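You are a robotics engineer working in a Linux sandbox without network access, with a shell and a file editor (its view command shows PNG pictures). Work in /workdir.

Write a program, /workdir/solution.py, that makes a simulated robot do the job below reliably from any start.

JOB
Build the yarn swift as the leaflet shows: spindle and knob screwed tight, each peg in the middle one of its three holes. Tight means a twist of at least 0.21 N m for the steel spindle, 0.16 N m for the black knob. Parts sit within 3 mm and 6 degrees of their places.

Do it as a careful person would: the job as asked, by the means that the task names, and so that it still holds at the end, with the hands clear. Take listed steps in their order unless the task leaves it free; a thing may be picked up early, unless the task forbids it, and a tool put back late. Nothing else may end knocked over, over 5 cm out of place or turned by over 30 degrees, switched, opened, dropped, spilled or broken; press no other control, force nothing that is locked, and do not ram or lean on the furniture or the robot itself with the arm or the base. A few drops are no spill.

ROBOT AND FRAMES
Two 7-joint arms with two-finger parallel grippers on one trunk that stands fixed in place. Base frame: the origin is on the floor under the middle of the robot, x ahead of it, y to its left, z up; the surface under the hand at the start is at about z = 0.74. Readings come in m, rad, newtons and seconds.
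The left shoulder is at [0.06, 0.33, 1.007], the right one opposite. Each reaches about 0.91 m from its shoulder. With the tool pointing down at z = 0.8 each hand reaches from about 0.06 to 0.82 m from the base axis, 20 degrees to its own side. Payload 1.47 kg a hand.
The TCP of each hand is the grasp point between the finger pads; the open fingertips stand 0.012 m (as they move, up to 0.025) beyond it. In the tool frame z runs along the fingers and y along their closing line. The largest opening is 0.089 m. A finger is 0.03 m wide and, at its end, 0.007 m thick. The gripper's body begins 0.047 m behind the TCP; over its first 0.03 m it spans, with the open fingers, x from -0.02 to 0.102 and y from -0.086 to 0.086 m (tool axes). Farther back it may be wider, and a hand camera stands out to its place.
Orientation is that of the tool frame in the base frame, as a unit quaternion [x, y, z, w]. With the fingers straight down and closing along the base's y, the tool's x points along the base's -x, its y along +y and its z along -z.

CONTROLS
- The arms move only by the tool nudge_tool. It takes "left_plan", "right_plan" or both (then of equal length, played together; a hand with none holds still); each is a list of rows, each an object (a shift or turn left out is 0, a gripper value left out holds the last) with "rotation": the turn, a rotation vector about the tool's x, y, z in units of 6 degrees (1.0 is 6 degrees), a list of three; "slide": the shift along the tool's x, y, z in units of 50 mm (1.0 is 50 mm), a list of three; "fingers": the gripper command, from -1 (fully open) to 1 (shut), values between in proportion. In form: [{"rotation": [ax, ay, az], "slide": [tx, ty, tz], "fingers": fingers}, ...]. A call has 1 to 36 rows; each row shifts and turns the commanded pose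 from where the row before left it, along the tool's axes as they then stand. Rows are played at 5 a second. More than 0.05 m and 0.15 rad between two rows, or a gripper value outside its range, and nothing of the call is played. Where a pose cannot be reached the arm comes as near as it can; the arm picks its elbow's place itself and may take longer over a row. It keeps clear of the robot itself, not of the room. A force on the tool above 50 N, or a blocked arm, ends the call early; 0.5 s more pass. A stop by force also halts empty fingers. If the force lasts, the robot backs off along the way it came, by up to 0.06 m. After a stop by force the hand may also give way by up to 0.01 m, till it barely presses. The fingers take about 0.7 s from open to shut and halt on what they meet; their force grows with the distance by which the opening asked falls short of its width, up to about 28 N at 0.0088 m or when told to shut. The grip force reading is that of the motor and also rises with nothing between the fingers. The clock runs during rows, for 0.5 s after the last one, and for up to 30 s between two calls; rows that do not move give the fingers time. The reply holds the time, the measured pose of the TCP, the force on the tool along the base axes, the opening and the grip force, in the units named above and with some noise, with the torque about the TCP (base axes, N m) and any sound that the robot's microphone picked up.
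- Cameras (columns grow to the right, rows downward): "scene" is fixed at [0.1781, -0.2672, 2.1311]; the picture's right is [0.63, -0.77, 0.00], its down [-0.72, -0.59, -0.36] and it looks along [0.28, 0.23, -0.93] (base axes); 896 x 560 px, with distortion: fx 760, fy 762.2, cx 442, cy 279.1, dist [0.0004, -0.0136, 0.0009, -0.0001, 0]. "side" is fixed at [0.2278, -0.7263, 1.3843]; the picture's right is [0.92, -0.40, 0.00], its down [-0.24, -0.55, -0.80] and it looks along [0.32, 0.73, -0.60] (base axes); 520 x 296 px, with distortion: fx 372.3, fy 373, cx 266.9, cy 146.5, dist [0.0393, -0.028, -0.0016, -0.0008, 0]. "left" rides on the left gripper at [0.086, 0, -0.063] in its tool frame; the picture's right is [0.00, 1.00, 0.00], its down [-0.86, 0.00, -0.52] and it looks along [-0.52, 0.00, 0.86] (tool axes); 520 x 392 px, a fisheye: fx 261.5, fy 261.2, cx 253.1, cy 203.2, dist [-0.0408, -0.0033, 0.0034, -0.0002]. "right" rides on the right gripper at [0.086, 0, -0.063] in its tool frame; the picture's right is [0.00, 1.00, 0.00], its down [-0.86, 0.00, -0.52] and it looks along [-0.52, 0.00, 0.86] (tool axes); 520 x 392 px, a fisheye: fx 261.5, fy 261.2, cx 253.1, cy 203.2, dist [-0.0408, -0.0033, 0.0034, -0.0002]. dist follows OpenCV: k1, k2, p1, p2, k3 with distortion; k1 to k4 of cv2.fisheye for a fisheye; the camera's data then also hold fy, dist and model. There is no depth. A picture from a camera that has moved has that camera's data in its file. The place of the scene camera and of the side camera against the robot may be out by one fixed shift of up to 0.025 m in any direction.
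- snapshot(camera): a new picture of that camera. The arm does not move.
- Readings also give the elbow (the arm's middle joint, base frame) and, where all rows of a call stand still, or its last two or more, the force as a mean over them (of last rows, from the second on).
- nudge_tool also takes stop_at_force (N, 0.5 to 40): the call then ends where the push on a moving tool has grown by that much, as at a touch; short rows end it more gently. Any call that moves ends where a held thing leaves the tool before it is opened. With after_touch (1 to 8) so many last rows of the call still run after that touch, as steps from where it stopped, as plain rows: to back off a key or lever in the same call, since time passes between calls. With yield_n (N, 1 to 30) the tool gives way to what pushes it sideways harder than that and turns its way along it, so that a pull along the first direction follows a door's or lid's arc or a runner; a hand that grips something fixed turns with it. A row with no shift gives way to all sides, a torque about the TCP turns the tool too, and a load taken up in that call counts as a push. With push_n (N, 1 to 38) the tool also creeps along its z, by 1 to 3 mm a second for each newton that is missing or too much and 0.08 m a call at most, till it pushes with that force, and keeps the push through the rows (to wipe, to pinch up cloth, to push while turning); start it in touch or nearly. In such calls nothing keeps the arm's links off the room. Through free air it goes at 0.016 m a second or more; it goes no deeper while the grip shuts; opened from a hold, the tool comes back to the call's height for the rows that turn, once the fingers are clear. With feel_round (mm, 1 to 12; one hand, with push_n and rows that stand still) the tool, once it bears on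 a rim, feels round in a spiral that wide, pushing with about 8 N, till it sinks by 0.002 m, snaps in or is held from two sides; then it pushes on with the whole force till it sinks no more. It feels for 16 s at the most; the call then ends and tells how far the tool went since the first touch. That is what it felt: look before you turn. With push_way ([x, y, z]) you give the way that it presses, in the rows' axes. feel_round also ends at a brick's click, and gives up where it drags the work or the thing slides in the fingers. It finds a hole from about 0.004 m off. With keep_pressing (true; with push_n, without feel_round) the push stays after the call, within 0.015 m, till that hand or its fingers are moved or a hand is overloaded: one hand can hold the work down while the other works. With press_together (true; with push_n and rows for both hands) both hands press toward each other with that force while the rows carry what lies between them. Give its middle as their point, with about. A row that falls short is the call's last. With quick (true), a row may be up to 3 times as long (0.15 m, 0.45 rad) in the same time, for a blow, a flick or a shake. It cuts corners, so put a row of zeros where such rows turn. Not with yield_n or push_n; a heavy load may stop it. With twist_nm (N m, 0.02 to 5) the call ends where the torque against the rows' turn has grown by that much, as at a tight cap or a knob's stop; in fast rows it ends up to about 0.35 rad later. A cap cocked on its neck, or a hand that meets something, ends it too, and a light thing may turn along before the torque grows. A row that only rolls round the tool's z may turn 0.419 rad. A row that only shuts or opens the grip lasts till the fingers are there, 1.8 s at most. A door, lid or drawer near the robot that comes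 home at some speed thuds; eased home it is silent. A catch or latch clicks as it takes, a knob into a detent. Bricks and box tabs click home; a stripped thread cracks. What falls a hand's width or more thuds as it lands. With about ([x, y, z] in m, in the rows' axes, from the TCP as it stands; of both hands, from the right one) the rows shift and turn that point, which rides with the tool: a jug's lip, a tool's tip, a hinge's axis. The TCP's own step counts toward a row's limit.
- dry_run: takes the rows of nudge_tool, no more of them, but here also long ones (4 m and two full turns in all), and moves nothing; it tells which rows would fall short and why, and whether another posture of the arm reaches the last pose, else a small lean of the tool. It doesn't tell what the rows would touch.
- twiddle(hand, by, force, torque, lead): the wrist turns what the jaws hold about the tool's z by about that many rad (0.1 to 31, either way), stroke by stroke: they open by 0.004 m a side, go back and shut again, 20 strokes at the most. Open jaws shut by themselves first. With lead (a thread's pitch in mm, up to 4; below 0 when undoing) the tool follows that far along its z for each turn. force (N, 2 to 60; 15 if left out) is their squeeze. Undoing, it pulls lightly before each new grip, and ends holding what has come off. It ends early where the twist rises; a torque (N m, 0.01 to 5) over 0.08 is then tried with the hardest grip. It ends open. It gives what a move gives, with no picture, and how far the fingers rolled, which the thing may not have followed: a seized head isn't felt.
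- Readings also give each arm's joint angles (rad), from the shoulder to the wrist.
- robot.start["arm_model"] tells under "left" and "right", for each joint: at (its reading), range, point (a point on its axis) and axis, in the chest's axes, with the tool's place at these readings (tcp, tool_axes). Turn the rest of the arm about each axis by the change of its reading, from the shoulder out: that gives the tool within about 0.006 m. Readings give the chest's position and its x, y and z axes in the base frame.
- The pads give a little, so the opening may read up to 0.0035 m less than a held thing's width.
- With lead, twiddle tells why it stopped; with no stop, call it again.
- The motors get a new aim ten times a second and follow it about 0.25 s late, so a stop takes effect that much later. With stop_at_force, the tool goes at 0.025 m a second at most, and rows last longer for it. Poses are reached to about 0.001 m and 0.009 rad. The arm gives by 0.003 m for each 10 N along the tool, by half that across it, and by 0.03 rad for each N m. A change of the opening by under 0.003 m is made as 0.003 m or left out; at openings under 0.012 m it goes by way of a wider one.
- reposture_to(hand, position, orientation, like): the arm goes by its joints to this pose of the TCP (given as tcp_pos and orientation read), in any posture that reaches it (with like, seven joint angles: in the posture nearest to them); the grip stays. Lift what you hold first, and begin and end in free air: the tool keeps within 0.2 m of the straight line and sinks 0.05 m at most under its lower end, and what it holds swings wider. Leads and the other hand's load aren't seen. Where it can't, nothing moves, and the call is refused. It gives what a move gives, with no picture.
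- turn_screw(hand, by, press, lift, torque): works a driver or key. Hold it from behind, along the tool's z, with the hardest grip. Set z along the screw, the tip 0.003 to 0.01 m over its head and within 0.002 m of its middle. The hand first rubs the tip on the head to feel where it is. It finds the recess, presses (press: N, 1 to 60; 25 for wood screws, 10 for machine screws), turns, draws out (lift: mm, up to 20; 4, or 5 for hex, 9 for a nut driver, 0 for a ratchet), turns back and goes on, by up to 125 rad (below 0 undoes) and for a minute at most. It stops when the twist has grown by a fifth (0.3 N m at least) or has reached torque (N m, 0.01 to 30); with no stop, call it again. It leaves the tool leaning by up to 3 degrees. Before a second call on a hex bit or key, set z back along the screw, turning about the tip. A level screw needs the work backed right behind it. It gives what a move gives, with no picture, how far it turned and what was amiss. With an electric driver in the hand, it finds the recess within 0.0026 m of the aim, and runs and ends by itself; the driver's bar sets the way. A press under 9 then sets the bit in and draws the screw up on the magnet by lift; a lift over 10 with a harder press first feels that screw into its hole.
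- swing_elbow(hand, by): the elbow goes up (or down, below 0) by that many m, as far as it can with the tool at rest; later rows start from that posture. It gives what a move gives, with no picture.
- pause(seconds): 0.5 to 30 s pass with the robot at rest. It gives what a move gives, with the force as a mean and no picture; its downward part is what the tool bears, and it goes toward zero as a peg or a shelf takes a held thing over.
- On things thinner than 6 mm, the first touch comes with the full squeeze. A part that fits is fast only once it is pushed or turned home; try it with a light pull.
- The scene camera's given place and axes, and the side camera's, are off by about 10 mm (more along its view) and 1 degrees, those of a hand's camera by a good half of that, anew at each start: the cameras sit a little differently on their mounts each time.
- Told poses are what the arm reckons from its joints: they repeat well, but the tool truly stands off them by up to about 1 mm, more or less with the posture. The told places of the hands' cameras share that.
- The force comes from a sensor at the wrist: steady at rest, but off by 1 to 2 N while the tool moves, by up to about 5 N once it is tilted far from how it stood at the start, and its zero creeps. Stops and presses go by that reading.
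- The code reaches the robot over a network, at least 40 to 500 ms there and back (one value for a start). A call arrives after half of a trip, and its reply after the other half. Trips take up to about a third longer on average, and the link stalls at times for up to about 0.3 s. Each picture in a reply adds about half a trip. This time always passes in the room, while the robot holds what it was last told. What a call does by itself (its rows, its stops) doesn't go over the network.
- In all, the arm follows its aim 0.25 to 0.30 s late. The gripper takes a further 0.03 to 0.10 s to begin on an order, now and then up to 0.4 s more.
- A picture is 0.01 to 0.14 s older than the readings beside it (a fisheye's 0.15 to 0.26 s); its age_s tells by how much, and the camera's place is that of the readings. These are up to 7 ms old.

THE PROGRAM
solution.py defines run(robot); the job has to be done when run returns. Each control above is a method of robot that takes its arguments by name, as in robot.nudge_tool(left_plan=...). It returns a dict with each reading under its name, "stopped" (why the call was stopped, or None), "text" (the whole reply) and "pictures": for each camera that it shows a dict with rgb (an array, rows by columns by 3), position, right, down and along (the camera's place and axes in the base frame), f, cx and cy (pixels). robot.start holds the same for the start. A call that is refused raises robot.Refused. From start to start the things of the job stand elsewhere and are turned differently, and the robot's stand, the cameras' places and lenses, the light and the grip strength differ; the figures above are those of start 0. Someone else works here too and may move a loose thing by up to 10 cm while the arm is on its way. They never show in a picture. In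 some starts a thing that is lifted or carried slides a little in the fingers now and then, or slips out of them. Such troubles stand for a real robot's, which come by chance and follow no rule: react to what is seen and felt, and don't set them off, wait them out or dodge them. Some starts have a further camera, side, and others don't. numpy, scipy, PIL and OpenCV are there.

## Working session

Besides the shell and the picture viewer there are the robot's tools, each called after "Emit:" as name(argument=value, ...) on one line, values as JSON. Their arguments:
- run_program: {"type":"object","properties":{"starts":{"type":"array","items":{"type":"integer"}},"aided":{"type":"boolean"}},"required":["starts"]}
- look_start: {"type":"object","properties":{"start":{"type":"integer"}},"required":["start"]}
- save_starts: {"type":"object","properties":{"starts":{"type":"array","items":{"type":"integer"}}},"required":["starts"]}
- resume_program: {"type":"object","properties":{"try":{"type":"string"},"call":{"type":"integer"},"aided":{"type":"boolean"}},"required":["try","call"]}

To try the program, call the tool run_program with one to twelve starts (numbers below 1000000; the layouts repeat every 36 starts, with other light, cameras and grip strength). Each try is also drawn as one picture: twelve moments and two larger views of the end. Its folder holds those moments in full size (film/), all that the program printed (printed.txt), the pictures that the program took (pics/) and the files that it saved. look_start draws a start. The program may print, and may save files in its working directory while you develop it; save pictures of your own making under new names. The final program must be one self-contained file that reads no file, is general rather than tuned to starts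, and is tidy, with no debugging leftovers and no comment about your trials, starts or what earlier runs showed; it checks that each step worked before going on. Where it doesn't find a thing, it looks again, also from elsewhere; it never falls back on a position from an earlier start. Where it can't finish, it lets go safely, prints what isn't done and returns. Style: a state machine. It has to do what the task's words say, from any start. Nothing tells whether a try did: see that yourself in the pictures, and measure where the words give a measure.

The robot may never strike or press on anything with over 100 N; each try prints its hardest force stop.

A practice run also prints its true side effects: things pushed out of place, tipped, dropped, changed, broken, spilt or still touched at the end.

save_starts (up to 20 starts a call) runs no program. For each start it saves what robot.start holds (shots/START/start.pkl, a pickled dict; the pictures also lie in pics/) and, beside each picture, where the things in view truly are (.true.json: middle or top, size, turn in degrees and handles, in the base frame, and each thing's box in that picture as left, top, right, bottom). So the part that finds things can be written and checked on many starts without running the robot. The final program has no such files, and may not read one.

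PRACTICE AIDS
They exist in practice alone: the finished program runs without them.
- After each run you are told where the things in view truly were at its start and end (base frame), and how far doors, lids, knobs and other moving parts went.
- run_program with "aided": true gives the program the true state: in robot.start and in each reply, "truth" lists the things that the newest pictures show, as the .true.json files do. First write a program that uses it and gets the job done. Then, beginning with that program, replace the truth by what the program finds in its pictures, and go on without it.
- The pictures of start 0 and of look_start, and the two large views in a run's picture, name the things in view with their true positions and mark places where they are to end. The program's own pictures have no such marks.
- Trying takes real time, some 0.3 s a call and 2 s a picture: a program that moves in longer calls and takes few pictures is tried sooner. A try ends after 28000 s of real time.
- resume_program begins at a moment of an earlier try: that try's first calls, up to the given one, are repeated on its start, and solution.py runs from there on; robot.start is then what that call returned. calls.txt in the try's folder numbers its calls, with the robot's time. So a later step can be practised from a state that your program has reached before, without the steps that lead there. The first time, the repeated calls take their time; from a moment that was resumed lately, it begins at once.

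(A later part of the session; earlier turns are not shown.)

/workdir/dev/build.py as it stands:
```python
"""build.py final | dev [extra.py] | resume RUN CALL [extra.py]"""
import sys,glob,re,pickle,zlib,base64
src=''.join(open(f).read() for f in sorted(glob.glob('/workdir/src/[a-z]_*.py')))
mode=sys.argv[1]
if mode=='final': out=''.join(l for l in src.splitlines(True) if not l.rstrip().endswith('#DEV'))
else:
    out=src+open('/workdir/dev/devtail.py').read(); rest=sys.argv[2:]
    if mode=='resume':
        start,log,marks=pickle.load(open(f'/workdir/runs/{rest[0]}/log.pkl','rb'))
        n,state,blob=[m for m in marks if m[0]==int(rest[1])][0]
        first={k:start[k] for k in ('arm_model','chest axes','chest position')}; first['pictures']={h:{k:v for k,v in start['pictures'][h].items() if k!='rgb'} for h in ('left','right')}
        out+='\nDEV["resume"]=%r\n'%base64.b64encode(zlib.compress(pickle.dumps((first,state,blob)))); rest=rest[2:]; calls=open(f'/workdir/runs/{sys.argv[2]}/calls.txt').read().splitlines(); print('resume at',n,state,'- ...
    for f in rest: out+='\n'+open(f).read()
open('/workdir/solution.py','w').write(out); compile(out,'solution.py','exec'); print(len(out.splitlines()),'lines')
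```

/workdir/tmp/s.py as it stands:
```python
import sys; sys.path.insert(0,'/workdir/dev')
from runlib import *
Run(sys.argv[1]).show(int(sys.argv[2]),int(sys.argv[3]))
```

Emit:
run_program(starts=[73,74,76,77,78,80,81,82,85,86,87,88], aided=false)

```text
start 73: the program ran to its end; ended at 1125 s after 444 calls; force stops 0; side effects: none; picture: runs/036_start73/film.png
truly, at the start (base frame, m): beech foot middle [0.702, -0.083, 0.753], turned -75.0 degrees; walnut foot middle [0.534, 0.129, 0.753], turned 54.0 degrees; beech arm middle [0.482, 0.463, 0.749], turned -177.0 degrees; walnut arm middle [0.409, -0.017, 0.749], turned -177.0 degrees; wooden spacer middle [0.723, 0.178, 0.753], turned 39.0 degrees; brass bearing ring middle [0.542, -0.184, 0.744], turned -145.0 degrees; brass bearing ring middle [0.418, -0.194, 0.744], turned -107.0 degrees; wooden peg middle [0.543, 0.328, 0.798], turned 107.0 degrees; wooden peg middle [0.558, 0.28, 0.798], turned 107.0 degrees; wooden peg middle [0.591, 0.343, 0.798], turned 107.0 degrees; wooden peg middle [0.605, 0.295, 0.798], turned 107.0 degrees; steel spindle middle [0.756, 0.416, 0.751], turned -78.0 degrees; black knob middle [0.553, -0.261, 0.75], turned 56.0 degrees; peg block middle [0.598, 0.319, 0.753], turned -73.0 degrees; leaflet middle [0.889, 0.13, 0.873], turned -90.0 degrees
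truly, at the end (base frame, m): beech foot middle [0.544, -0.033, 0.753], turned -160.0 degrees; walnut foot middle [0.544, -0.033, 0.753], turned -69.0 degrees; beech arm middle [0.545, -0.033, 0.825], turned 67.0 degrees; walnut arm middle [0.545, -0.033, 0.825], turned -24.0 degrees; wooden spacer middle [0.545, -0.033, 0.795], turned -33.0 degrees; brass bearing ring middle [0.545, -0.033, 0.812], turned 125.0 degrees; brass bearing ring middle [0.545, -0.033, 0.838], turned -69.0 degrees; wooden peg middle [0.645, -0.078, 0.866], turned -68.0 degrees; wooden peg middle [0.445, 0.012, 0.866], turned 126.0 degrees; wooden peg middle [0.587, 0.068, 0.866], turned 22.0 degrees; wooden peg middle [0.502, -0.134, 0.866], turned -128.0 degrees; steel spindle middle [0.544, -0.033, 0.799], turned -67.0 degrees; black knob middle [0.544, -0.033, 0.853], turned 28.0 degrees; peg block middle [0.598, 0.319, 0.753], turned -73.0 degrees; starched round mat middle [0.625, 0.72, 0.788], turned -79.0 degrees
spindle: stopped in row 4 (left hand): the held thing left the tool; the commanded pose is now the measured one
spindle: tightened with 0.25 N m
knob: tightened with 0.29 N m
The swift is built.
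calls 444 real 1712

start 74: the program ran to its end; ended at 1820 s after 638 calls; force stops 0; side effects: none; picture: runs/036_start74/film.png
truly, at the start (base frame, m): beech foot middle [0.667, -0.077, 0.753], turned 138.0 degrees; walnut foot middle [0.75, -0.417, 0.753], turned 18.0 degrees; beech arm middle [0.465, 0.116, 0.749], turned 108.0 degrees; walnut arm middle [0.385, -0.143, 0.749], turned -14.0 degrees; wooden spacer middle [0.643, -0.195, 0.753], turned 60.0 degrees; brass bearing ring middle [0.63, -0.299, 0.744], turned 8.0 degrees; brass bearing ring middle [0.492, -0.359, 0.744], turned -158.0 degrees; wooden peg middle [0.595, 0.18, 0.798], turned 90.0 degrees; wooden peg middle [0.595, 0.13, 0.798], turned 90.0 degrees; wooden peg middle [0.645, 0.18, 0.798], turned 90.0 degrees; wooden peg middle [0.645, 0.13, 0.798], turned 90.0 degrees; steel spindle middle [0.753, 0.165, 0.751], turned 146.0 degrees; black knob middle [0.523, -0.264, 0.75], turned -79.0 degrees; peg block middle [0.645, 0.155, 0.753], turned -90.0 degrees; leaflet middle [0.892, -0.065, 0.873], turned -90.0 degrees
truly, at the end (base frame, m): beech foot middle [0.479, -0.082, 0.753], turned 179.0 degrees; walnut foot middle [0.479, -0.082, 0.753], turned -90.0 degrees; beech arm middle [0.479, -0.082, 0.825], turned 46.0 degrees; walnut arm middle [0.479, -0.082, 0.825], turned -45.0 degrees; wooden spacer middle [0.479, -0.082, 0.795], turned -8.0 degrees; brass bearing ring middle [0.479, -0.082, 0.812], turned -120.0 degrees; brass bearing ring middle [0.479, -0.082, 0.838], turned 148.0 degrees; wooden peg middle [0.556, -0.16, 0.866], turned -90.0 degrees; wooden peg middle [0.401, -0.004, 0.866], turned 119.0 degrees; wooden peg middle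 [0.554, -0.003, 0.866], turned 1.0 degrees; wooden peg middle [0.403, -0.161, 0.866], turned -149.0 degrees; steel spindle middle [0.479, -0.082, 0.799], turned -75.0 degrees; black knob middle [0.479, -0.082, 0.853], turned -118.0 degrees; starched round mat middle [0.625, 0.52, 0.788], turned -79.0 degrees; drying stand middle [0.625, 0.52, 0.763], turned 90.0 degrees
spindle: it does not get tight
spindle: it does not get tight
spindle: tightened with 0.25 N m
knob: tightened with 0.29 N m
The swift is built.
calls 638 real 2835

start 76: the program ran to its end; ended at 1162 s after 458 calls; force stops 0; side effects: none; picture: runs/036_start76/film.png
truly, at the start (base frame, m): beech foot middle [0.586, 0.047, 0.753], turned 8.0 degrees; walnut foot middle [0.645, -0.199, 0.753], turned 6.0 degrees; beech arm middle [0.337, 0.168, 0.749], turned 66.0 degrees; walnut arm middle [0.472, -0.257, 0.749], turned -100.0 degrees; wooden spacer middle [0.556, -0.33, 0.753], turned 135.0 degrees; brass bearing ring middle [0.556, -0.264, 0.744], turned -146.0 degrees; brass bearing ring middle [0.682, -0.048, 0.744], turned 123.0 degrees; wooden peg middle [0.621, 0.243, 0.798], turned 92.0 degrees; wooden peg middle [0.622, 0.193, 0.798], turned 92.0 degrees; wooden peg middle [0.671, 0.244, 0.798], turned 92.0 degrees; wooden peg middle [0.672, 0.194, 0.798], turned 92.0 degrees; steel spindle middle [0.715, 0.126, 0.751], turned -36.0 degrees; black knob middle [0.662, -0.325, 0.75], turned -149.0 degrees; starched round mat middle [0.625, 0.57, 0.788], turned -79.0 degrees; drying stand middle [0.625, 0.57, 0.763], turned 90.0 degrees
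truly, at the end (base frame, m): beech foot middle [0.527, -0.022, 0.753], turned -11.0 degrees; walnut foot middle [0.527, -0.022, 0.753], turned -99.0 degrees; beech arm middle [0.527, -0.022, 0.825], turned 36.0 degrees; walnut arm middle [0.527, -0.022, 0.825], turned 124.0 degrees; wooden spacer middle [0.527, -0.022, 0.795], turned 108.0 degrees; brass bearing ring middle [0.527, -0.022, 0.838], turned -152.0 degrees; brass bearing ring middle [0.527, -0.022, 0.812], turned 46.0 degrees; wooden peg middle [0.589, -0.113, 0.866], turned -102.0 degrees; wooden peg middle [0.465, 0.07, 0.866], turned 123.0 degrees; wooden peg middle [0.616, 0.042, 0.866], turned -9.0 degrees; wooden peg middle [0.437, -0.086, 0.866], turned -160.0 degrees; steel spindle middle [0.527, -0.022, 0.799], turned -82.0 degrees; black knob middle [0.527, -0.022, 0.853], turned 113.0 degrees; starched round mat middle [0.625, 0.57, 0.788], turned -79.0 degrees; drying stand middle [0.625, 0.57, 0.763], turned 90.0 degrees
beech foot: the walnut arm is not where it was
spindle: tightened with 0.29 N m
knob: tightened with 0.29 N m
The swift is built.
calls 458 real 1797

start 77: the program ran to its end; ended at 1599 s after 560 calls; force stops 0; side effects: none; picture: runs/036_start77/film.png
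truly, at the start (base frame, m): beech foot middle [0.673, 0.071, 0.753], turned 32.0 degrees; walnut foot middle [0.649, -0.039, 0.753], turned 2.0 degrees; beech arm middle [0.391, 0.123, 0.749], turned 100.0 degrees; walnut arm middle [0.5, -0.113, 0.749], turned -86.0 degrees; wooden spacer middle [0.713, -0.096, 0.753], turned 1.0 degrees; brass bearing ring middle [0.765, -0.225, 0.744], turned -39.0 degrees; brass bearing ring middle [0.375, -0.105, 0.744], turned -168.0 degrees; wooden peg middle [0.538, 0.27, 0.798], turned 103.0 degrees; wooden peg middle [0.55, 0.222, 0.798], turned 103.0 degrees; wooden peg middle [0.587, 0.282, 0.798], turned 103.0 degrees; wooden peg middle [0.598, 0.233, 0.798], turned 103.0 degrees; steel spindle middle [0.736, 0.333, 0.751], turned 39.0 degrees; black knob middle [0.604, -0.208, 0.75], turned 50.0 degrees; peg block middle [0.593, 0.257, 0.753], turned -77.0 degrees
truly, at the end (base frame, m): beech foot middle [0.524, -0.132, 0.753], turned -70.0 degrees; walnut foot middle [0.524, -0.132, 0.753], turned -159.0 degrees; beech arm middle [0.523, -0.132, 0.825], turned 155.0 degrees; walnut arm middle [0.524, -0.132, 0.825], turned -115.0 degrees; wooden spacer middle [0.524, -0.132, 0.795], turned -57.0 degrees; brass bearing ring middle [0.524, -0.132, 0.838], turned 28.0 degrees; brass bearing ring middle [0.524, -0.132, 0.812], turned 164.0 degrees; wooden peg middle [0.623, -0.178, 0.866], turned -69.0 degrees; wooden peg middle [0.424, -0.087, 0.866], turned 125.0 degrees; wooden peg middle [0.57, -0.033, 0.866], turned 21.0 degrees; wooden peg middle [0.478, -0.231, 0.867], turned -115.0 degrees; steel spindle middle [0.524, -0.132, 0.799], turned 13.0 degrees; black knob middle [0.524, -0.132, 0.853], turned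 149.0 degrees; peg block middle [0.593, 0.258, 0.753], turned -77.0 degrees; starched round mat middle [0.625, 0.72, 0.788], turned -79.0 degrees
beech foot: the beech arm is not where it was
spindle: it does not get tight
spindle: tightened with 0.28 N m
knob: tightened with 0.26 N m
The swift is built.
calls 560 real 2209

start 78: the program ran to its end; ended at 1081 s after 485 calls; force stops 0; side effects: none; picture: runs/036_start78/film.png
truly, at the start (base frame, m): beech foot middle [0.632, 0.007, 0.753], turned -95.0 degrees; walnut foot middle [0.766, -0.107, 0.753], turned 69.0 degrees; beech arm middle [0.485, 0.183, 0.749], turned 79.0 degrees; walnut arm middle [0.532, -0.24, 0.749], turned -90.0 degrees; wooden spacer middle [0.713, -0.366, 0.753], turned -40.0 degrees; brass bearing ring middle [0.477, -0.142, 0.744], turned 94.0 degrees; brass bearing ring middle [0.595, -0.255, 0.744], turned 167.0 degrees; wooden peg middle [0.629, 0.235, 0.798], turned 80.0 degrees; wooden peg middle [0.62, 0.185, 0.798], turned 80.0 degrees; wooden peg middle [0.678, 0.226, 0.798], turned 80.0 degrees; wooden peg middle [0.669, 0.177, 0.798], turned 80.0 degrees; steel spindle middle [0.808, 0.27, 0.751], turned 29.0 degrees; black knob middle [0.747, -0.298, 0.75], turned 140.0 degrees; starched round mat middle [0.675, 0.57, 0.788], turned -79.0 degrees; drying stand middle [0.675, 0.57, 0.763], turned 90.0 degrees
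truly, at the end (base frame, m): beech foot middle [0.597, -0.057, 0.753], turned -159.0 degrees; walnut foot middle [0.597, -0.057, 0.753], turned -68.0 degrees; beech arm middle [0.597, -0.056, 0.825], turned 68.0 degrees; walnut arm middle [0.597, -0.056, 0.825], turned 157.0 degrees; wooden spacer middle [0.598, -0.057, 0.795], turned -63.0 degrees; brass bearing ring middle [0.597, -0.057, 0.812], turned 21.0 degrees; brass bearing ring middle [0.597, -0.056, 0.838], turned -125.0 degrees; wooden peg middle [0.698, -0.1, 0.866], turned -83.0 degrees; wooden peg middle [0.496, -0.013, 0.866], turned 127.0 degrees; wooden peg middle [0.638, 0.046, 0.866], turned 30.0 degrees; wooden peg middle [0.557, -0.16, 0.866], turned -111.0 degrees; steel spindle middle [0.597, -0.057, 0.799], turned -17.0 degrees; black knob middle [0.597, -0.057, 0.853], turned 102.0 degrees; starched round mat middle [0.675, 0.57, 0.788], turned -79.0 degrees; drying stand middle [0.675, 0.57, 0.763], turned 90.0 degrees
walnut foot: the walnut foot is not where it was
spindle: tightened with 0.29 N m
knob: tightened with 0.29 N m
The swift is built.
calls 485 real 1718

start 80: the program ran to its end; ended at 1294 s after 515 calls; force stops 0; side effects: none; picture: runs/036_start80/film.png
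truly, at the start (base frame, m): beech foot middle [0.443, 0.155, 0.753], turned 7.0 degrees; walnut foot middle [0.568, -0.15, 0.753], turned -104.0 degrees; beech arm middle [0.385, 0.052, 0.749], turned -3.0 degrees; walnut arm middle [0.495, -0.17, 0.749], turned -90.0 degrees; wooden spacer middle [0.699, -0.178, 0.753], turned 39.0 degrees; brass bearing ring middle [0.419, -0.036, 0.744], turned 120.0 degrees; brass bearing ring middle [0.662, -0.082, 0.744], turned -22.0 degrees; wooden peg middle [0.616, 0.308, 0.798], turned 89.0 degrees; wooden peg middle [0.615, 0.258, 0.798], turned 89.0 degrees; wooden peg middle [0.666, 0.307, 0.798], turned 89.0 degrees; wooden peg middle [0.665, 0.257, 0.798], turned 89.0 degrees; steel spindle middle [0.754, 0.336, 0.751], turned 83.0 degrees; black knob middle [0.646, -0.245, 0.75], turned 157.0 degrees; peg block middle [0.665, 0.282, 0.753], turned -91.0 degrees
truly, at the end (base frame, m): beech foot middle [0.44, -0.109, 0.753], turned -169.0 degrees; walnut foot middle [0.44, -0.11, 0.753], turned 101.0 degrees; beech arm middle [0.44, -0.109, 0.825], turned -123.0 degrees; walnut arm middle [0.44, -0.109, 0.825], turned -33.0 degrees; wooden spacer middle [0.44, -0.11, 0.795], turned -22.0 degrees; brass bearing ring middle [0.44, -0.109, 0.838], turned -144.0 degrees; wooden peg middle [0.533, -0.169, 0.866], turned -108.0 degrees; wooden peg middle [0.348, -0.05, 0.866], turned 117.0 degrees; wooden peg middle [0.501, -0.017, 0.866], turned -18.0 degrees; wooden peg middle [0.379, -0.201, 0.866], turned -138.0 degrees; steel spindle middle [0.44, -0.109, 0.799], turned -30.0 degrees; black knob middle [0.44, -0.109, 0.853], turned 162.0 degrees; starched round mat middle [0.625, 0.62, 0.788], turned -79.0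 degrees; drying stand middle [0.625, 0.62, 0.763], turned 90.0 degrees; peg block middle [0.665, 0.282, 0.753], turned -91.0 degrees
beech foot: the fingers did not close on the part
spindle: tightened with 0.29 N m
upper ring: stopped in row 5 (right hand): the held thing left the tool; the commanded pose is now the measured one
upper ring: the hand touched something on its way down
upper ring: the hand touched something on its way down
knob: tightened with 0.29 N m
The swift is built.
calls 515 real 1895

start 81: the program ran to its end; ended at 1219 s after 498 calls; force stops 0; side effects: none; picture: runs/036_start81/film.png
truly, at the start (base frame, m): beech foot middle [0.628, 0.041, 0.753], turned 160.0 degrees; walnut foot middle [0.603, -0.167, 0.753], turned 89.0 degrees; beech arm middle [0.4, 0.124, 0.749], turned -89.0 degrees; walnut arm middle [0.534, -0.206, 0.749], turned -88.0 degrees; wooden spacer middle [0.781, -0.286, 0.753], turned 151.0 degrees; brass bearing ring middle [0.446, -0.155, 0.744], turned -46.0 degrees; brass bearing ring middle [0.73, -0.202, 0.744], turned 10.0 degrees; wooden peg middle [0.568, 0.227, 0.798], turned 100.0 degrees; wooden peg middle [0.576, 0.178, 0.798], turned 100.0 degrees; wooden peg middle [0.617, 0.236, 0.798], turned 100.0 degrees; wooden peg middle [0.626, 0.187, 0.798], turned 100.0 degrees; steel spindle middle [0.811, 0.307, 0.751], turned 150.0 degrees; black knob middle [0.739, -0.071, 0.75], turned 109.0 degrees; starched round mat middle [0.675, 0.57, 0.788], turned -79.0 degrees; drying stand middle [0.675, 0.57, 0.763], turned 90.0 degrees
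truly, at the end (base frame, m): beech foot middle [0.523, -0.035, 0.753], turned -142.0 degrees; walnut foot middle [0.523, -0.035, 0.753], turned -51.0 degrees; beech arm middle [0.523, -0.035, 0.825], turned -97.0 degrees; walnut arm middle [0.523, -0.035, 0.825], turned 174.0 degrees; wooden spacer middle [0.523, -0.035, 0.795], turned -177.0 degrees; brass bearing ring middle [0.523, -0.035, 0.812], turned -94.0 degrees; brass bearing ring middle [0.523, -0.035, 0.838], turned -26.0 degrees; wooden peg middle [0.51, -0.145, 0.866], turned -142.0 degrees; wooden peg middle [0.536, 0.074, 0.866], turned 68.0 degrees; wooden peg middle [0.632, -0.047, 0.866], turned -51.0 degrees; wooden peg middle [0.415, -0.023, 0.866], turned 174.0 degrees; steel spindle middle [0.523, -0.035, 0.799], turned 18.0 degrees; black knob middle [0.523, -0.035, 0.853], turned -142.0 degrees; starched round mat middle [0.675, 0.57, 0.788], turned -79.0 degrees; drying stand middle [0.675, 0.57, 0.763], turned 90.0 degrees; peg block middle [0.621, 0.211, 0.753], turned -80.0 degrees
spindle: tightened with 0.24 N m
knob: tightened with 0.29 N m
The swift is built.
calls 498 real 1839

start 82: the program ran to its end; ended at 1128 s after 480 calls; force stops 0; side effects: none; picture: runs/036_start82/film.png
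truly, at the start (base frame, m): beech foot middle [0.463, 0.35, 0.753], turned 124.0 degrees; walnut foot middle [0.779, -0.196, 0.753], turned -178.0 degrees; beech arm middle [0.394, -0.038, 0.749], turned -106.0 degrees; walnut arm middle [0.556, -0.092, 0.749], turned -97.0 degrees; wooden spacer middle [0.459, -0.284, 0.753], turned 122.0 degrees; brass bearing ring middle [0.666, -0.031, 0.744], turned -138.0 degrees; brass bearing ring middle [0.719, -0.022, 0.744], turned 56.0 degrees; wooden peg middle [0.595, 0.33, 0.798], turned 90.0 degrees; wooden peg middle [0.595, 0.28, 0.798], turned 90.0 degrees; wooden peg middle [0.645, 0.33, 0.798], turned 90.0 degrees; wooden peg middle [0.645, 0.28, 0.798], turned 90.0 degrees; steel spindle middle [0.706, 0.166, 0.751], turned 135.0 degrees; black knob middle [0.649, -0.27, 0.75], turned 8.0 degrees; peg block middle [0.645, 0.305, 0.753], turned -90.0 degrees
truly, at the end (base frame, m): beech foot middle [0.534, -0.108, 0.753], turned 1.0 degrees; walnut foot middle [0.534, -0.108, 0.753], turned 92.0 degrees; beech arm middle [0.533, -0.108, 0.825], turned -132.0 degrees; walnut arm middle [0.533, -0.108, 0.825], turned -44.0 degrees; wooden spacer middle [0.534, -0.108, 0.795], turned 11.0 degrees; brass bearing ring middle [0.534, -0.108, 0.812], turned 118.0 degrees; brass bearing ring middle [0.534, -0.108, 0.838], turned 56.0 degrees; wooden peg middle [0.613, -0.184, 0.866], turned -104.0 degrees; wooden peg middle [0.454, -0.032, 0.866], turned 121.0 degrees; wooden peg middle [0.607, -0.027, 0.866], turned -12.0 degrees; wooden peg middle [0.459, -0.19, 0.866], turned -132.0 degrees; steel spindle middle [0.534, -0.108, 0.799], turned -51.0 degrees; black knob middle [0.534, -0.108, 0.853], turned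 36.0 degrees; peg block middle [0.645, 0.305, 0.753], turned -90.0 degrees; starched round mat middle [0.625, 0.67, 0.788], turned -79.0 degrees; drying stand middle [0.625, 0.67, 0.763], turned 90.0 degrees
spindle: tightened with 0.28 N m
knob: tightened with 0.28 N m
The swift is built.
calls 480 real 1843

start 85: the program ran to its end; ended at 1261 s after 464 calls; force stops 0; side effects: none; picture: runs/036_start85/film.png
truly, at the start (base frame, m): beech foot middle [0.607, -0.024, 0.753], turned -62.0 degrees; walnut foot middle [0.757, -0.303, 0.753], turned -147.0 degrees; beech arm middle [0.526, 0.129, 0.749], turned -171.0 degrees; walnut arm middle [0.327, -0.101, 0.749], turned 85.0 degrees; wooden spacer middle [0.598, -0.196, 0.753], turned -3.0 degrees; brass bearing ring middle [0.679, -0.183, 0.744], turned 134.0 degrees; brass bearing ring middle [0.606, -0.277, 0.744], turned -58.0 degrees; wooden peg middle [0.571, 0.284, 0.798], turned 109.0 degrees; wooden peg middle [0.588, 0.237, 0.798], turned 109.0 degrees; wooden peg middle [0.619, 0.301, 0.798], turned 109.0 degrees; wooden peg middle [0.635, 0.253, 0.798], turned 109.0 degrees; steel spindle middle [0.791, 0.297, 0.751], turned -152.0 degrees; black knob middle [0.448, -0.197, 0.75], turned -14.0 degrees; peg block middle [0.627, 0.277, 0.753], turned -71.0 degrees
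truly, at the end (base frame, m): beech foot middle [0.563, -0.032, 0.753], turned -151.0 degrees; walnut foot middle [0.563, -0.032, 0.753], turned 120.0 degrees; beech arm middle [0.562, -0.032, 0.825], turned 76.0 degrees; walnut arm middle [0.562, -0.032, 0.825], turned -16.0 degrees; wooden spacer middle [0.563, -0.031, 0.795], turned -19.0 degrees; brass bearing ring middle [0.563, -0.031, 0.812], turned 92.0 degrees; brass bearing ring middle [0.563, -0.031, 0.838], turned -68.0 degrees; wooden peg middle [0.669, -0.061, 0.866], turned -46.0 degrees; wooden peg middle [0.457, -0.002, 0.866], turned 150.0 degrees; wooden peg middle [0.59, 0.075, 0.866], turned 31.0 degrees; wooden peg middle [0.535, -0.138, 0.866], turned -119.0 degrees; steel spindle middle [0.563, -0.032, 0.799], turned -53.0 degrees; black knob middle [0.563, -0.032, 0.853], turned 21.0 degrees; starched round mat middle [0.625, 0.62, 0.788], turned -79.0 degrees; peg block middle [0.627, 0.278, 0.753], turned -71.0 degrees
spindle: stopped in row 4 (left hand): the held thing left the tool; the commanded pose is now the measured one
spindle: tightened with 0.40 N m
knob: tightened with 0.29 N m
The swift is built.
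calls 464 real 1902

start 86: the program ran to its end; ended at 1111 s after 486 calls; force stops 0; side effects: none; picture: runs/036_start86/film.png
truly, at the start (base frame, m): beech foot middle [0.647, -0.025, 0.753], turned -124.0 degrees; walnut foot middle [0.795, -0.276, 0.753], turned -85.0 degrees; beech arm middle [0.431, 0.123, 0.749], turned -116.0 degrees; walnut arm middle [0.569, -0.387, 0.749], turned 3.0 degrees; wooden spacer middle [0.534, -0.137, 0.753], turned -124.0 degrees; brass bearing ring middle [0.785, -0.114, 0.744], turned -66.0 degrees; brass bearing ring middle [0.723, -0.253, 0.744], turned 104.0 degrees; wooden peg middle [0.637, 0.212, 0.798], turned 79.0 degrees; wooden peg middle [0.628, 0.163, 0.798], turned 79.0 degrees; wooden peg middle [0.686, 0.203, 0.798], turned 79.0 degrees; wooden peg middle [0.677, 0.154, 0.798], turned 79.0 degrees; steel spindle middle [0.804, 0.152, 0.751], turned -42.0 degrees; black knob middle [0.595, -0.269, 0.75], turned -77.0 degrees; starched round mat middle [0.675, 0.52, 0.788], turned -79.0 degrees; drying stand middle [0.675, 0.52, 0.763], turned 90.0 degrees
truly, at the end (base frame, m): beech foot middle [0.533, -0.048, 0.753], turned -134.0 degrees; walnut foot middle [0.533, -0.048, 0.753], turned -43.0 degrees; beech arm middle [0.533, -0.048, 0.825], turned -88.0 degrees; walnut arm middle [0.533, -0.048, 0.825], turned 1.0 degrees; wooden spacer middle [0.534, -0.048, 0.795], turned 163.0 degrees; brass bearing ring middle [0.534, -0.048, 0.812], turned -95.0 degrees; brass bearing ring middle [0.533, -0.048, 0.838], turned 76.0 degrees; wooden peg middle [0.643, -0.046, 0.866], turned -59.0 degrees; wooden peg middle [0.423, -0.05, 0.866], turned 166.0 degrees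; wooden peg middle [0.529, 0.063, 0.866], turned 32.0 degrees; wooden peg middle [0.537, -0.158, 0.866], turned -88.0 degrees; steel spindle middle [0.533, -0.048, 0.799], turned -61.0 degrees; black knob middle [0.533, -0.048, 0.853], turned 31.0 degrees; starched round mat middle [0.675, 0.52, 0.788], turned -79.0 degrees; drying stand middle [0.675, 0.52, 0.763], turned 90.0 degrees
beech foot: the beech foot is not where it was
spindle: tightened with 0.29 N m
knob: tightened with 0.29 N m
The swift is built.
calls 486 real 1682

start 87: the program ran to its end; ended at 1185 s after 512 calls; force stops 0; side effects: none; picture: runs/036_start87/film.png
truly, at the start (base frame, m): beech foot middle [0.712, 0.138, 0.753], turned 83.0 degrees; walnut foot middle [0.612, 0.07, 0.753], turned 109.0 degrees; beech arm middle [0.493, 0.249, 0.749], turned -89.0 degrees; walnut arm middle [0.415, 0.118, 0.749], turned -79.0 degrees; wooden spacer middle [0.739, -0.066, 0.753], turned 168.0 degrees; brass bearing ring middle [0.637, -0.323, 0.744], turned 163.0 degrees; brass bearing ring middle [0.629, -0.065, 0.744], turned 73.0 degrees; wooden peg middle [0.577, 0.354, 0.798], turned 87.0 degrees; wooden peg middle [0.574, 0.304, 0.798], turned 87.0 degrees; wooden peg middle [0.627, 0.351, 0.798], turned 87.0 degrees; wooden peg middle [0.623, 0.301, 0.798], turned 87.0 degrees; steel spindle middle [0.716, 0.42, 0.751], turned -56.0 degrees; black knob middle [0.765, -0.135, 0.75], turned -9.0 degrees; peg block middle [0.625, 0.326, 0.753], turned -93.0 degrees
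truly, at the end (base frame, m): beech foot middle [0.477, -0.073, 0.753], turned 30.0 degrees; walnut foot middle [0.478, -0.073, 0.753], turned 120.0 degrees; beech arm middle [0.477, -0.073, 0.825], turned -104.0 degrees; walnut arm middle [0.477, -0.073, 0.825], turned -16.0 degrees; wooden spacer middle [0.478, -0.073, 0.795], turned 128.0 degrees; brass bearing ring middle [0.478, -0.072, 0.838], turned 139.0 degrees; brass bearing ring middle [0.478, -0.073, 0.812], turned 10.0 degrees; wooden peg middle [0.584, -0.102, 0.866], turned -76.0 degrees; wooden peg middle [0.371, -0.043, 0.866], turned 59.0 degrees; wooden peg middle [0.504, 0.033, 0.866], turned 16.0 degrees; wooden peg middle [0.451, -0.18, 0.866], turned 137.0 degrees; steel spindle middle [0.477, -0.073, 0.799], turned -9.0 degrees; black knob middle [0.477, -0.073, 0.853], turned 18.0 degrees; peg block middle [0.625, 0.327, 0.753], turned -94.0 degrees; starched round mat middle [0.625, 0.67, 0.788], turned -79.0 degrees
spindle: tightened with 0.29 N m
beech arm: stopped in row 4 (right hand): the held thing left the tool; the commanded pose is now the measured one
knob: tightened with 0.29 N m
The swift is built.
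calls 512 real 1862

start 88: the program ran to its end; ended at 1172 s after 469 calls; force stops 0; side effects: none; picture: runs/036_start88/film.png
truly, at the start (base frame, m): beech foot middle [0.386, 0.128, 0.753], turned -76.0 degrees; walnut foot middle [0.709, -0.142, 0.753], turned -30.0 degrees; beech arm middle [0.488, 0.271, 0.749], turned 88.0 degrees; walnut arm middle [0.422, -0.134, 0.749], turned 144.0 degrees; wooden spacer middle [0.679, 0.02, 0.753], turned -171.0 degrees; brass bearing ring middle [0.761, -0.302, 0.744], turned 118.0 degrees; brass bearing ring middle [0.676, -0.26, 0.744], turned 147.0 degrees; wooden peg middle [0.651, 0.274, 0.798], turned 128.0 degrees; wooden peg middle [0.682, 0.235, 0.798], turned 128.0 degrees; wooden peg middle [0.691, 0.305, 0.798], turned 128.0 degrees; wooden peg middle [0.722, 0.266, 0.798], turned 128.0 degrees; steel spindle middle [0.751, 0.09, 0.751], turned -57.0 degrees; black knob middle [0.574, -0.292, 0.75], turned -111.0 degrees; starched round mat middle [0.675, 0.62, 0.788], turned -79.0 degrees; drying stand middle [0.675, 0.62, 0.763], turned 90.0 degrees
truly, at the end (base frame, m): beech foot middle [0.514, -0.042, 0.753], turned -152.0 degrees; walnut foot middle [0.514, -0.043, 0.753], turned -61.0 degrees; beech arm middle [0.514, -0.042, 0.825], turned 74.0 degrees; walnut arm middle [0.514, -0.042, 0.825], turned 163.0 degrees; wooden spacer middle [0.514, -0.042, 0.795], turned 172.0 degrees; brass bearing ring middle [0.514, -0.042, 0.838], turned 132.0 degrees; brass bearing ring middle [0.514, -0.042, 0.812], turned 125.0 degrees; wooden peg middle [0.484, -0.148, 0.866], turned -136.0 degrees; wooden peg middle [0.409, -0.01, 0.866], turned 132.0 degrees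; wooden peg middle [0.544, 0.064, 0.866], turned 60.0 degrees; wooden peg middle [0.62, -0.074, 0.866], turned -32.0 degrees; steel spindle middle [0.514, -0.042, 0.799], turned -56.0 degrees; black knob middle [0.514, -0.042, 0.853], turned -17.0 degrees; starched round mat middle [0.675, 0.62, 0.788], turned -79.0 degrees; drying stand middle [0.675, 0.62, 0.763], turned 90.0 degrees
spindle: tightened with 0.29 N m
knob: tightened with 0.29 N m
The swift is built.
calls 469 real 1824
```

```bash
cd /workdir; python3 dev/build.py final; for d in runs/036_*; do echo == $d; awk '/TIGHTEN/{printf "\n%s %s:", $1,$4} / torque /{printf " %s(%d)", $3,$5} /MISHAP it does not get/{printf " FAIL"}' $d/notes.txt; echo; done
```

```text
2543 lines
== runs/036_start73

117 spindle: 0.25(45) 0.29(5)
246 knob: 0.22(45) 0.29(4) 0.29(2)
== runs/036_start74

116 spindle: 0.15(45) 0.15(45) 0.16(45) 0.18(46) 0.16(45) 0.01(45) 0.16(45) 0.08(45) 0.09(46) 0.10(45) 0.04(46) 0.08(45) 0.17(45) 0.15(45) 0.17(45) 0.13(45) FAIL
188 spindle: 0.16(45) 0.19(46) 0.20(46) 0.18(45) 0.12(45) 0.14(45) 0.15(45) 0.18(45) 0.14(46) 0.09(45) 0.16(45) 0.09(45) 0.08(45) 0.15(46) 0.12(45) 0.09(45) FAIL
260 spindle: 0.14(45) 0.14(45) 0.17(46) 0.14(45) 0.19(45) 0.15(45) 0.14(45) 0.14(45) 0.13(46) 0.23(45) 0.22(45) 0.21(45) 0.15(46) 0.25(45) 0.27(45)
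416 knob: 0.21(45) 0.29(30) 0.29(35)
== runs/036_start76

115 spindle: 0.29(7) 0.29(4)
231 knob: 0.23(45) 0.29(15) 0.29(20)
== runs/036_start77

128 spindle: 0.06(45) 0.17(45) 0.14(45) 0.17(46) 0.13(45) 0.10(45) 0.17(45) 0.07(45) 0.04(45) 0.07(45) 0.09(45) 0.12(45) 0.13(45) 0.11(45) 0.21(45) 0.19(45) FAIL
200 spindle: 0.28(45) 0.31(45)
331 knob: 0.26(45) 0.29(11)
== runs/036_start78

119 spindle: 0.29(18) -0.00(44) 0.29(3)
248 knob: 0.16(45) 0.29(25) 0.29(2)
== runs/036_start80

120 spindle: 0.35(45) 0.29(13)
283 knob: 0.17(45) 0.29(36) 0.29(2)
== runs/036_start81

120 spindle: 0.22(45) 0.24(45) 0.16(46) 0.23(45) 0.23(45) 0.27(46)
271 knob: 0.12(45) 0.29(12) 0.29(14)
== runs/036_start82

107 spindle: 0.21(45) 0.22(45) 0.23(45) 0.23(45) 0.28(45) 0.30(45)
250 knob: 0.28(45) 0.29(26)
== runs/036_start85

118 spindle: 0.40(45) 0.40(45)
238 knob: 0.17(45) 0.29(36) 0.29(2)
== runs/036_start86

129 spindle: 0.29(9) 0.29(14)
253 knob: 0.29(26) 0.29(2)
== runs/036_start87

110 spindle: 0.15(44) 0.14(45) 0.29(4) 0.20(44) 0.29(5)
270 knob: 0.12(45) 0.29(40) 0.29(6)
== runs/036_start88

97 spindle: 0.29(12) 0.16(45) 0.29(14)
246 knob: 0.19(45) 0.29(15) 0.29(18)
```

```bash
cd /workdir; cat > tmp/tq.py <<'E'
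import sys,re,glob,numpy as np
for d in sorted(glob.glob('/workdir/runs/03[136]_*')):
    cur=None; rounds=[]
    for l in open(d+'/notes.txt'):
        w=l.split()
        if len(w)>3 and w[1].startswith('t='):
            cur={'g':[],'t':[],'y':[],'n':w[0]} if w[2]=='TIGHTEN' and w[3]=='spindle' else None
            if cur: rounds.append(cur)
            if w[2]=='TIGHTEN' and w[3]=='knob': cur={'g':[],'t':[],'y':[],'n':'K'}; rounds.append(cur)
        elif cur and w[1]=='grip': cur['g'].append((float(w[2]),float(w[3])))
        elif cur and w[1]=='torque':
            cur['t'].append((float(w[2]),float(w[4])))
            m=dict(re.findall(r'(\w+)=(-?\d+)',l))
            if 'spin' in m and 'foot' in m: cur['y'].append((int(m['spin'])-int(m['foot']))%360)
    for r in rounds:
        if r['t']:
            g=np.array(r['g'][1:]); t=np.array(r['t'])
            print(d[-11:],r['n'],'w %.1f F %.1f'%tuple(g.mean(0)),'n',len(t),'mean %.2f max %.2f stops %d'%(t[:,0].mean(),t[:,0].max(),(t[:,1]<43).sum()),r['y'],end=' | ' if r['n']!='K' else '\n') if r['n']!='K' else print('K',r['y'])
E
python3 tmp/tq.py
```

```text
031_start18 124 w 29.0 F 27.8 n 2 mean 0.29 max 0.29 stops 2 [264, 263] | K [253, 252]
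031_start19 121 w 28.8 F 27.9 n 2 mean 0.29 max 0.29 stops 2 [294, 294] | K [268, 251, 249]
031_start20 108 w 28.8 F 27.9 n 4 mean 0.17 max 0.29 stops 2 [31, 29, 29, 28] | K [358, 347]
031_start23 122 w 29.1 F 28.0 n 11 mean 0.20 max 0.25 stops 0 [347, 347, 346, 339, 338, 336, 337, 336, 336, 334, 334] | K [314, 306, 302]
031_start24 97 w 28.8 F 28.0 n 2 mean 0.29 max 0.29 stops 2 [7, 6] | K [358, 358]
031_start26 119 w 29.2 F 24.9 n 2 mean 0.28 max 0.29 stops 1 [82, 82] | K [82, 81]
031_start27 136 w 29.2 F 27.8 n 2 mean 0.29 max 0.29 stops 2 [242, 242] | K [213, 200, 196]
031_start28 112 w 28.8 F 28.2 n 5 mean 0.20 max 0.29 stops 2 [273, 272, 272, 270, 271] | 031_start30 119 w 29.1 F 24.1 n 8 mean 0.21 max 0.29 stops 1 [19, 18, 18, 17, 17, 16, 14, 13] | K [345, 336, 332]
031_start32 107 w 28.8 F 28.1 n 2 mean 0.29 max 0.29 stops 2 [6, 4] | K [329, 322]
033_start28 305 w 28.9 F 27.6 n 3 mean 0.25 max 0.29 stops 2 [262, 262, 262] | K [254, 253]
033_start29 107 w 28.9 F 28.2 n 5 mean 0.24 max 0.29 stops 2 [278, 277, 276, 276, 275] | K [243, 233, 231]
033_start35 124 w 29.0 F 27.7 n 2 mean 0.29 max 0.29 stops 2 [237, 236] | K [201, 195, 192]
033_start36 109 w 29.0 F 28.1 n 2 mean 0.29 max 0.29 stops 2 [274, 273] | K [263, 261]
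033_start39 110 w 29.2 F 27.9 n 2 mean 0.28 max 0.29 stops 1 [63, 62] | K [32, 19, 17]
033_start43 98 w 29.1 F 22.8 n 3 mean 0.25 max 0.29 stops 1 [42, 40, 39] | K [32, 31]
033_start47 160 w 29.0 F 27.7 n 2 mean 0.29 max 0.29 stops 2 [235, 234] | K [203, 192, 190]
033_start48 86 w 29.0 F 27.9 n 4 mean 0.25 max 0.29 stops 2 [157, 156, 155, 155] | K [148, 147]
033_start58 113 w 28.8 F 28.1 n 2 mean 0.29 max 0.29 stops 2 [29, 30] | K [2, 347, 344]
033_start61 143 w 28.7 F 27.9 n 2 mean 0.29 max 0.29 stops 2 [39, 38] | K [359, 356, 352]
033_start69 125 w 28.8 F 27.9 n 2 mean 0.29 max 0.29 stops 2 [173, 173] | K [163, 161]
036_start73 117 w 29.2 F 28.0 n 2 mean 0.27 max 0.29 stops 1 [] | K []
036_start74 116 w 29.0 F 19.8 n 16 mean 0.12 max 0.18 stops 0 [] | 036_start74 188 w 29.3 F 19.8 n 16 mean 0.14 max 0.20 stops 0 [] | 036_start74 260 w 29.3 F 19.8 n 15 mean 0.18 max 0.27 stops 0 [] | K []
036_start76 115 w 28.9 F 28.1 n 2 mean 0.29 max 0.29 stops 2 [] | K []
036_start77 128 w 29.1 F 21.0 n 16 mean 0.12 max 0.21 stops 0 [] | 036_start77 200 w 28.8 F 21.0 n 2 mean 0.30 max 0.31 stops 0 [] | K []
036_start78 119 w 29.0 F 28.0 n 3 mean 0.19 max 0.29 stops 2 [] | K []
036_start80 120 w 29.0 F 27.4 n 2 mean 0.32 max 0.35 stops 1 [] | K []
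036_start81 120 w 29.0 F 19.9 n 6 mean 0.23 max 0.27 stops 0 [] | K []
036_start82 107 w 29.3 F 20.1 n 6 mean 0.24 max 0.30 stops 0 [] | K []
036_start85 118 w 29.0 F 23.5 n 2 mean 0.40 max 0.40 stops 0 [] | K []
036_start86 129 w 29.0 F 27.4 n 2 mean 0.29 max 0.29 stops 2 [] | K []
036_start87 110 w 29.2 F 25.8 n 5 mean 0.21 max 0.29 stops 2 [] | K []
036_start88 97 w 29.2 F 27.8 n 3 mean 0.25 max 0.29 stops 2 [] | K []
```

```bash
cd /workdir; cat > tmp/tq2.py <<'E'
import sys,re,glob,numpy as np
for d in sorted(glob.glob('/workdir/runs/03[13]_*')):
    out=[];stage=None
    for l in open(d+'/notes.txt'):
        w=l.split()
        if len(w)>3 and w[1].startswith('t='): stage=w[3] if w[2]=='TIGHTEN' else None
        elif stage and w[1]=='torque':
            m={k:int(v) for k,v in re.findall(r'(\w+)=(-?\d+)',l)}
            if 'spin' in m and 'foot' in m:
                s=(m['spin']-m['foot'])%360
                if stage=='spindle': s0=s; out=['S %s'%w[2]]
                else: out.append('%s(%2d°) sp %3d kn %3d'%(w[2],float(w[4]),(s0-s+90)%360-90,(m['spin']-m['knob'])%360))
    print(d[-11:],' | '.join(out))
E
python3 tmp/tq2.py; python3 tmp/s.py 036_start87 274 290 | cut -c1-330
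```

```text
031_start18 S 0.29 | 0.29(42°) sp  10 kn 179 | 0.29( 7°) sp  11 kn 179
031_start19 S 0.29 | 0.17(45°) sp  26 kn  80 | 0.29(37°) sp  43 kn  90 | 0.29( 2°) sp  45 kn  90
031_start20 S 0.29 | 0.24(45°) sp  30 kn 321 | 0.29(22°) sp  41 kn 322
031_start23 S 0.25 | 0.16(45°) sp  20 kn 292 | 0.29(24°) sp  28 kn 298 | 0.29(29°) sp  32 kn 298
031_start24 S 0.29 | 0.29(28°) sp   8 kn  58 | 0.29(13°) sp   8 kn  59
031_start26 S 0.29 | 0.29( 2°) sp   0 kn 169 | 0.29( 1°) sp   1 kn 168
031_start27 S 0.29 | 0.21(45°) sp  29 kn 277 | 0.29(30°) sp  42 kn 284 | 0.29( 4°) sp  46 kn 285
031_start28 S 0.29
031_start29 
031_start30 S 0.25 | 0.19(45°) sp  28 kn 217 | 0.29(21°) sp  37 kn 222 | 0.29(25°) sp  41 kn 222
031_start32 S 0.29 | 0.26(45°) sp  35 kn 222 | 0.29( 7°) sp  42 kn 222
031_start35 
033_start28 S 0.29 | 0.29(26°) sp   8 kn  84 | 0.29(19°) sp   9 kn  83
033_start29 S 0.29 | 0.18(45°) sp  32 kn  92 | 0.29(12°) sp  42 kn  94 | 0.29(11°) sp  44 kn  93
033_start35 S 0.29 | 0.21(45°) sp  35 kn   6 | 0.29(15°) sp  41 kn   6 | 0.29(19°) sp  44 kn   5
033_start36 S 0.29 | 0.29(30°) sp  10 kn  69 | 0.29( 1°) sp  12 kn  70
033_start39 S 0.29 | 0.23(45°) sp  30 kn   2 | 0.29(31°) sp  43 kn   9 | 0.29( 1°) sp  45 kn   9
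033_start43 S 0.24 | 0.29(37°) sp   7 kn 305 | 0.29( 1°) sp   8 kn 305
033_start47 S 0.29 | 0.21(45°) sp  31 kn 101 | 0.29(17°) sp  42 kn 106 | 0.29(20°) sp  44 kn 106
033_start48 S 0.29 | 0.29(42°) sp   7 kn 321 | 0.29( 7°) sp   8 kn 321
033_start58 S 0.29 | 0.18(45°) sp  28 kn  23 | 0.29(34°) sp  43 kn  31 | 0.29( 3°) sp  46 kn  32
033_start61 S 0.29 | 0.18(45°) sp  39 kn  77 | 0.29( 3°) sp  42 kn  77 | 0.29( 2°) sp  46 kn  76
033_start67 
033_start69 S 0.29 | 0.29(30°) sp  10 kn  20 | 0.29( 0°) sp  12 kn  21
274 nudge l 3 {} t692.5 [434.8  39.  769.3] F [0.0, -0.7, 0.3] M [0.1, 0.03, 0.01] w59.9 
275 nudge l 1 {} t694.2 [434.8  39.1 769.3] F [0.8, -0.9, 0.3] M [0.09, -0.05, 0.0] w38.1 
276 nudge r 17 {} t698.5 [476.4 -55.2 928.4] F [0.0, -0.2, 0.1] M [0.03, 0.01, -0.01] w59.9 
277 snap right
278 nudge r 15 {'stop_at_force': 4} t702.5 [476.1 -55.4 873.2] F [0.1, 0.0, 0.0] M [-0.03, 0.02, -0.01] w59.9 
279 nudge r 1 {} t703.8 [476.2 -55.5 873.3] F [0.0, 0.0, 0.2] M [-0.02, 0.02, 0.0] w30.0 
280 nudge r 21 {'twist_nm': 0.36} t710.2 [476.5 -55.4 873.3] F [0.1, -0.3, 0.1] M [-0.03, 0.04, 0.11] w29.7 
281 nudge r 8 {} t713.0 [475.7 -55.2 873.6] F [0.2, 0.0, 0.0] M [0.0, 0.03, -0.02] w59.9 
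282 nudge r 1 {} t714.2 [476.  -55.5 873.6] F [0.1, -0.3, 0.1] M [0.01, 0.03, -0.02] w30.0 
283 nudge r 21 {'twist_nm': 0.36} t720.7 [476.4 -55.4 873.6] F [0.0, 0.1, -0.1] M [0.0, 0.01, -0.07] w28.4 stopped in row 20 (right hand): the torque grew by the amount asked; the commanded pose is now the measured one
284 nudge r 8 {} t723.1 [476.2 -55.7 872.6] F [0.1, -0.2, -0.1] M [0.01, 0.02, -0.02] w59.9 
285 nudge r 1 {} t725.1 [475.9 -55.7 872.6] F [-0.2, 2.1, 0.0] M [0.03, 0.02, -0.05] w29.2 
286 nudge r 21 {'twist_nm': 0.36} t726.6 [475.6 -56.4 872.9] F [-0.4, 0.5, 0.0] M [0.02, 0.01, -0.15] w28.4 stopped in row 5 (right hand): the torque grew by the amount asked; the commanded pose is now the measured one
287 nudge r 9 {} t729.5 [475.2 -56.4 932.9] F [0.1, -0.1, -0.2] M [0.01, 0.02, -0.01] w59.9 
288 snap right
289 nudge r 13 {} t733.3 [ 379.3 -440.8 1030.5] F [0.5, -0.2, -0.1] M [0.01, 0.08, -0.02] w59.9 
290 nudge l 8 {} t735.7 [436.3  39.9 829. ] F [-0.5, 0.2, -1.4] M [0.05, -0.12, -0.06] w60.5 
```

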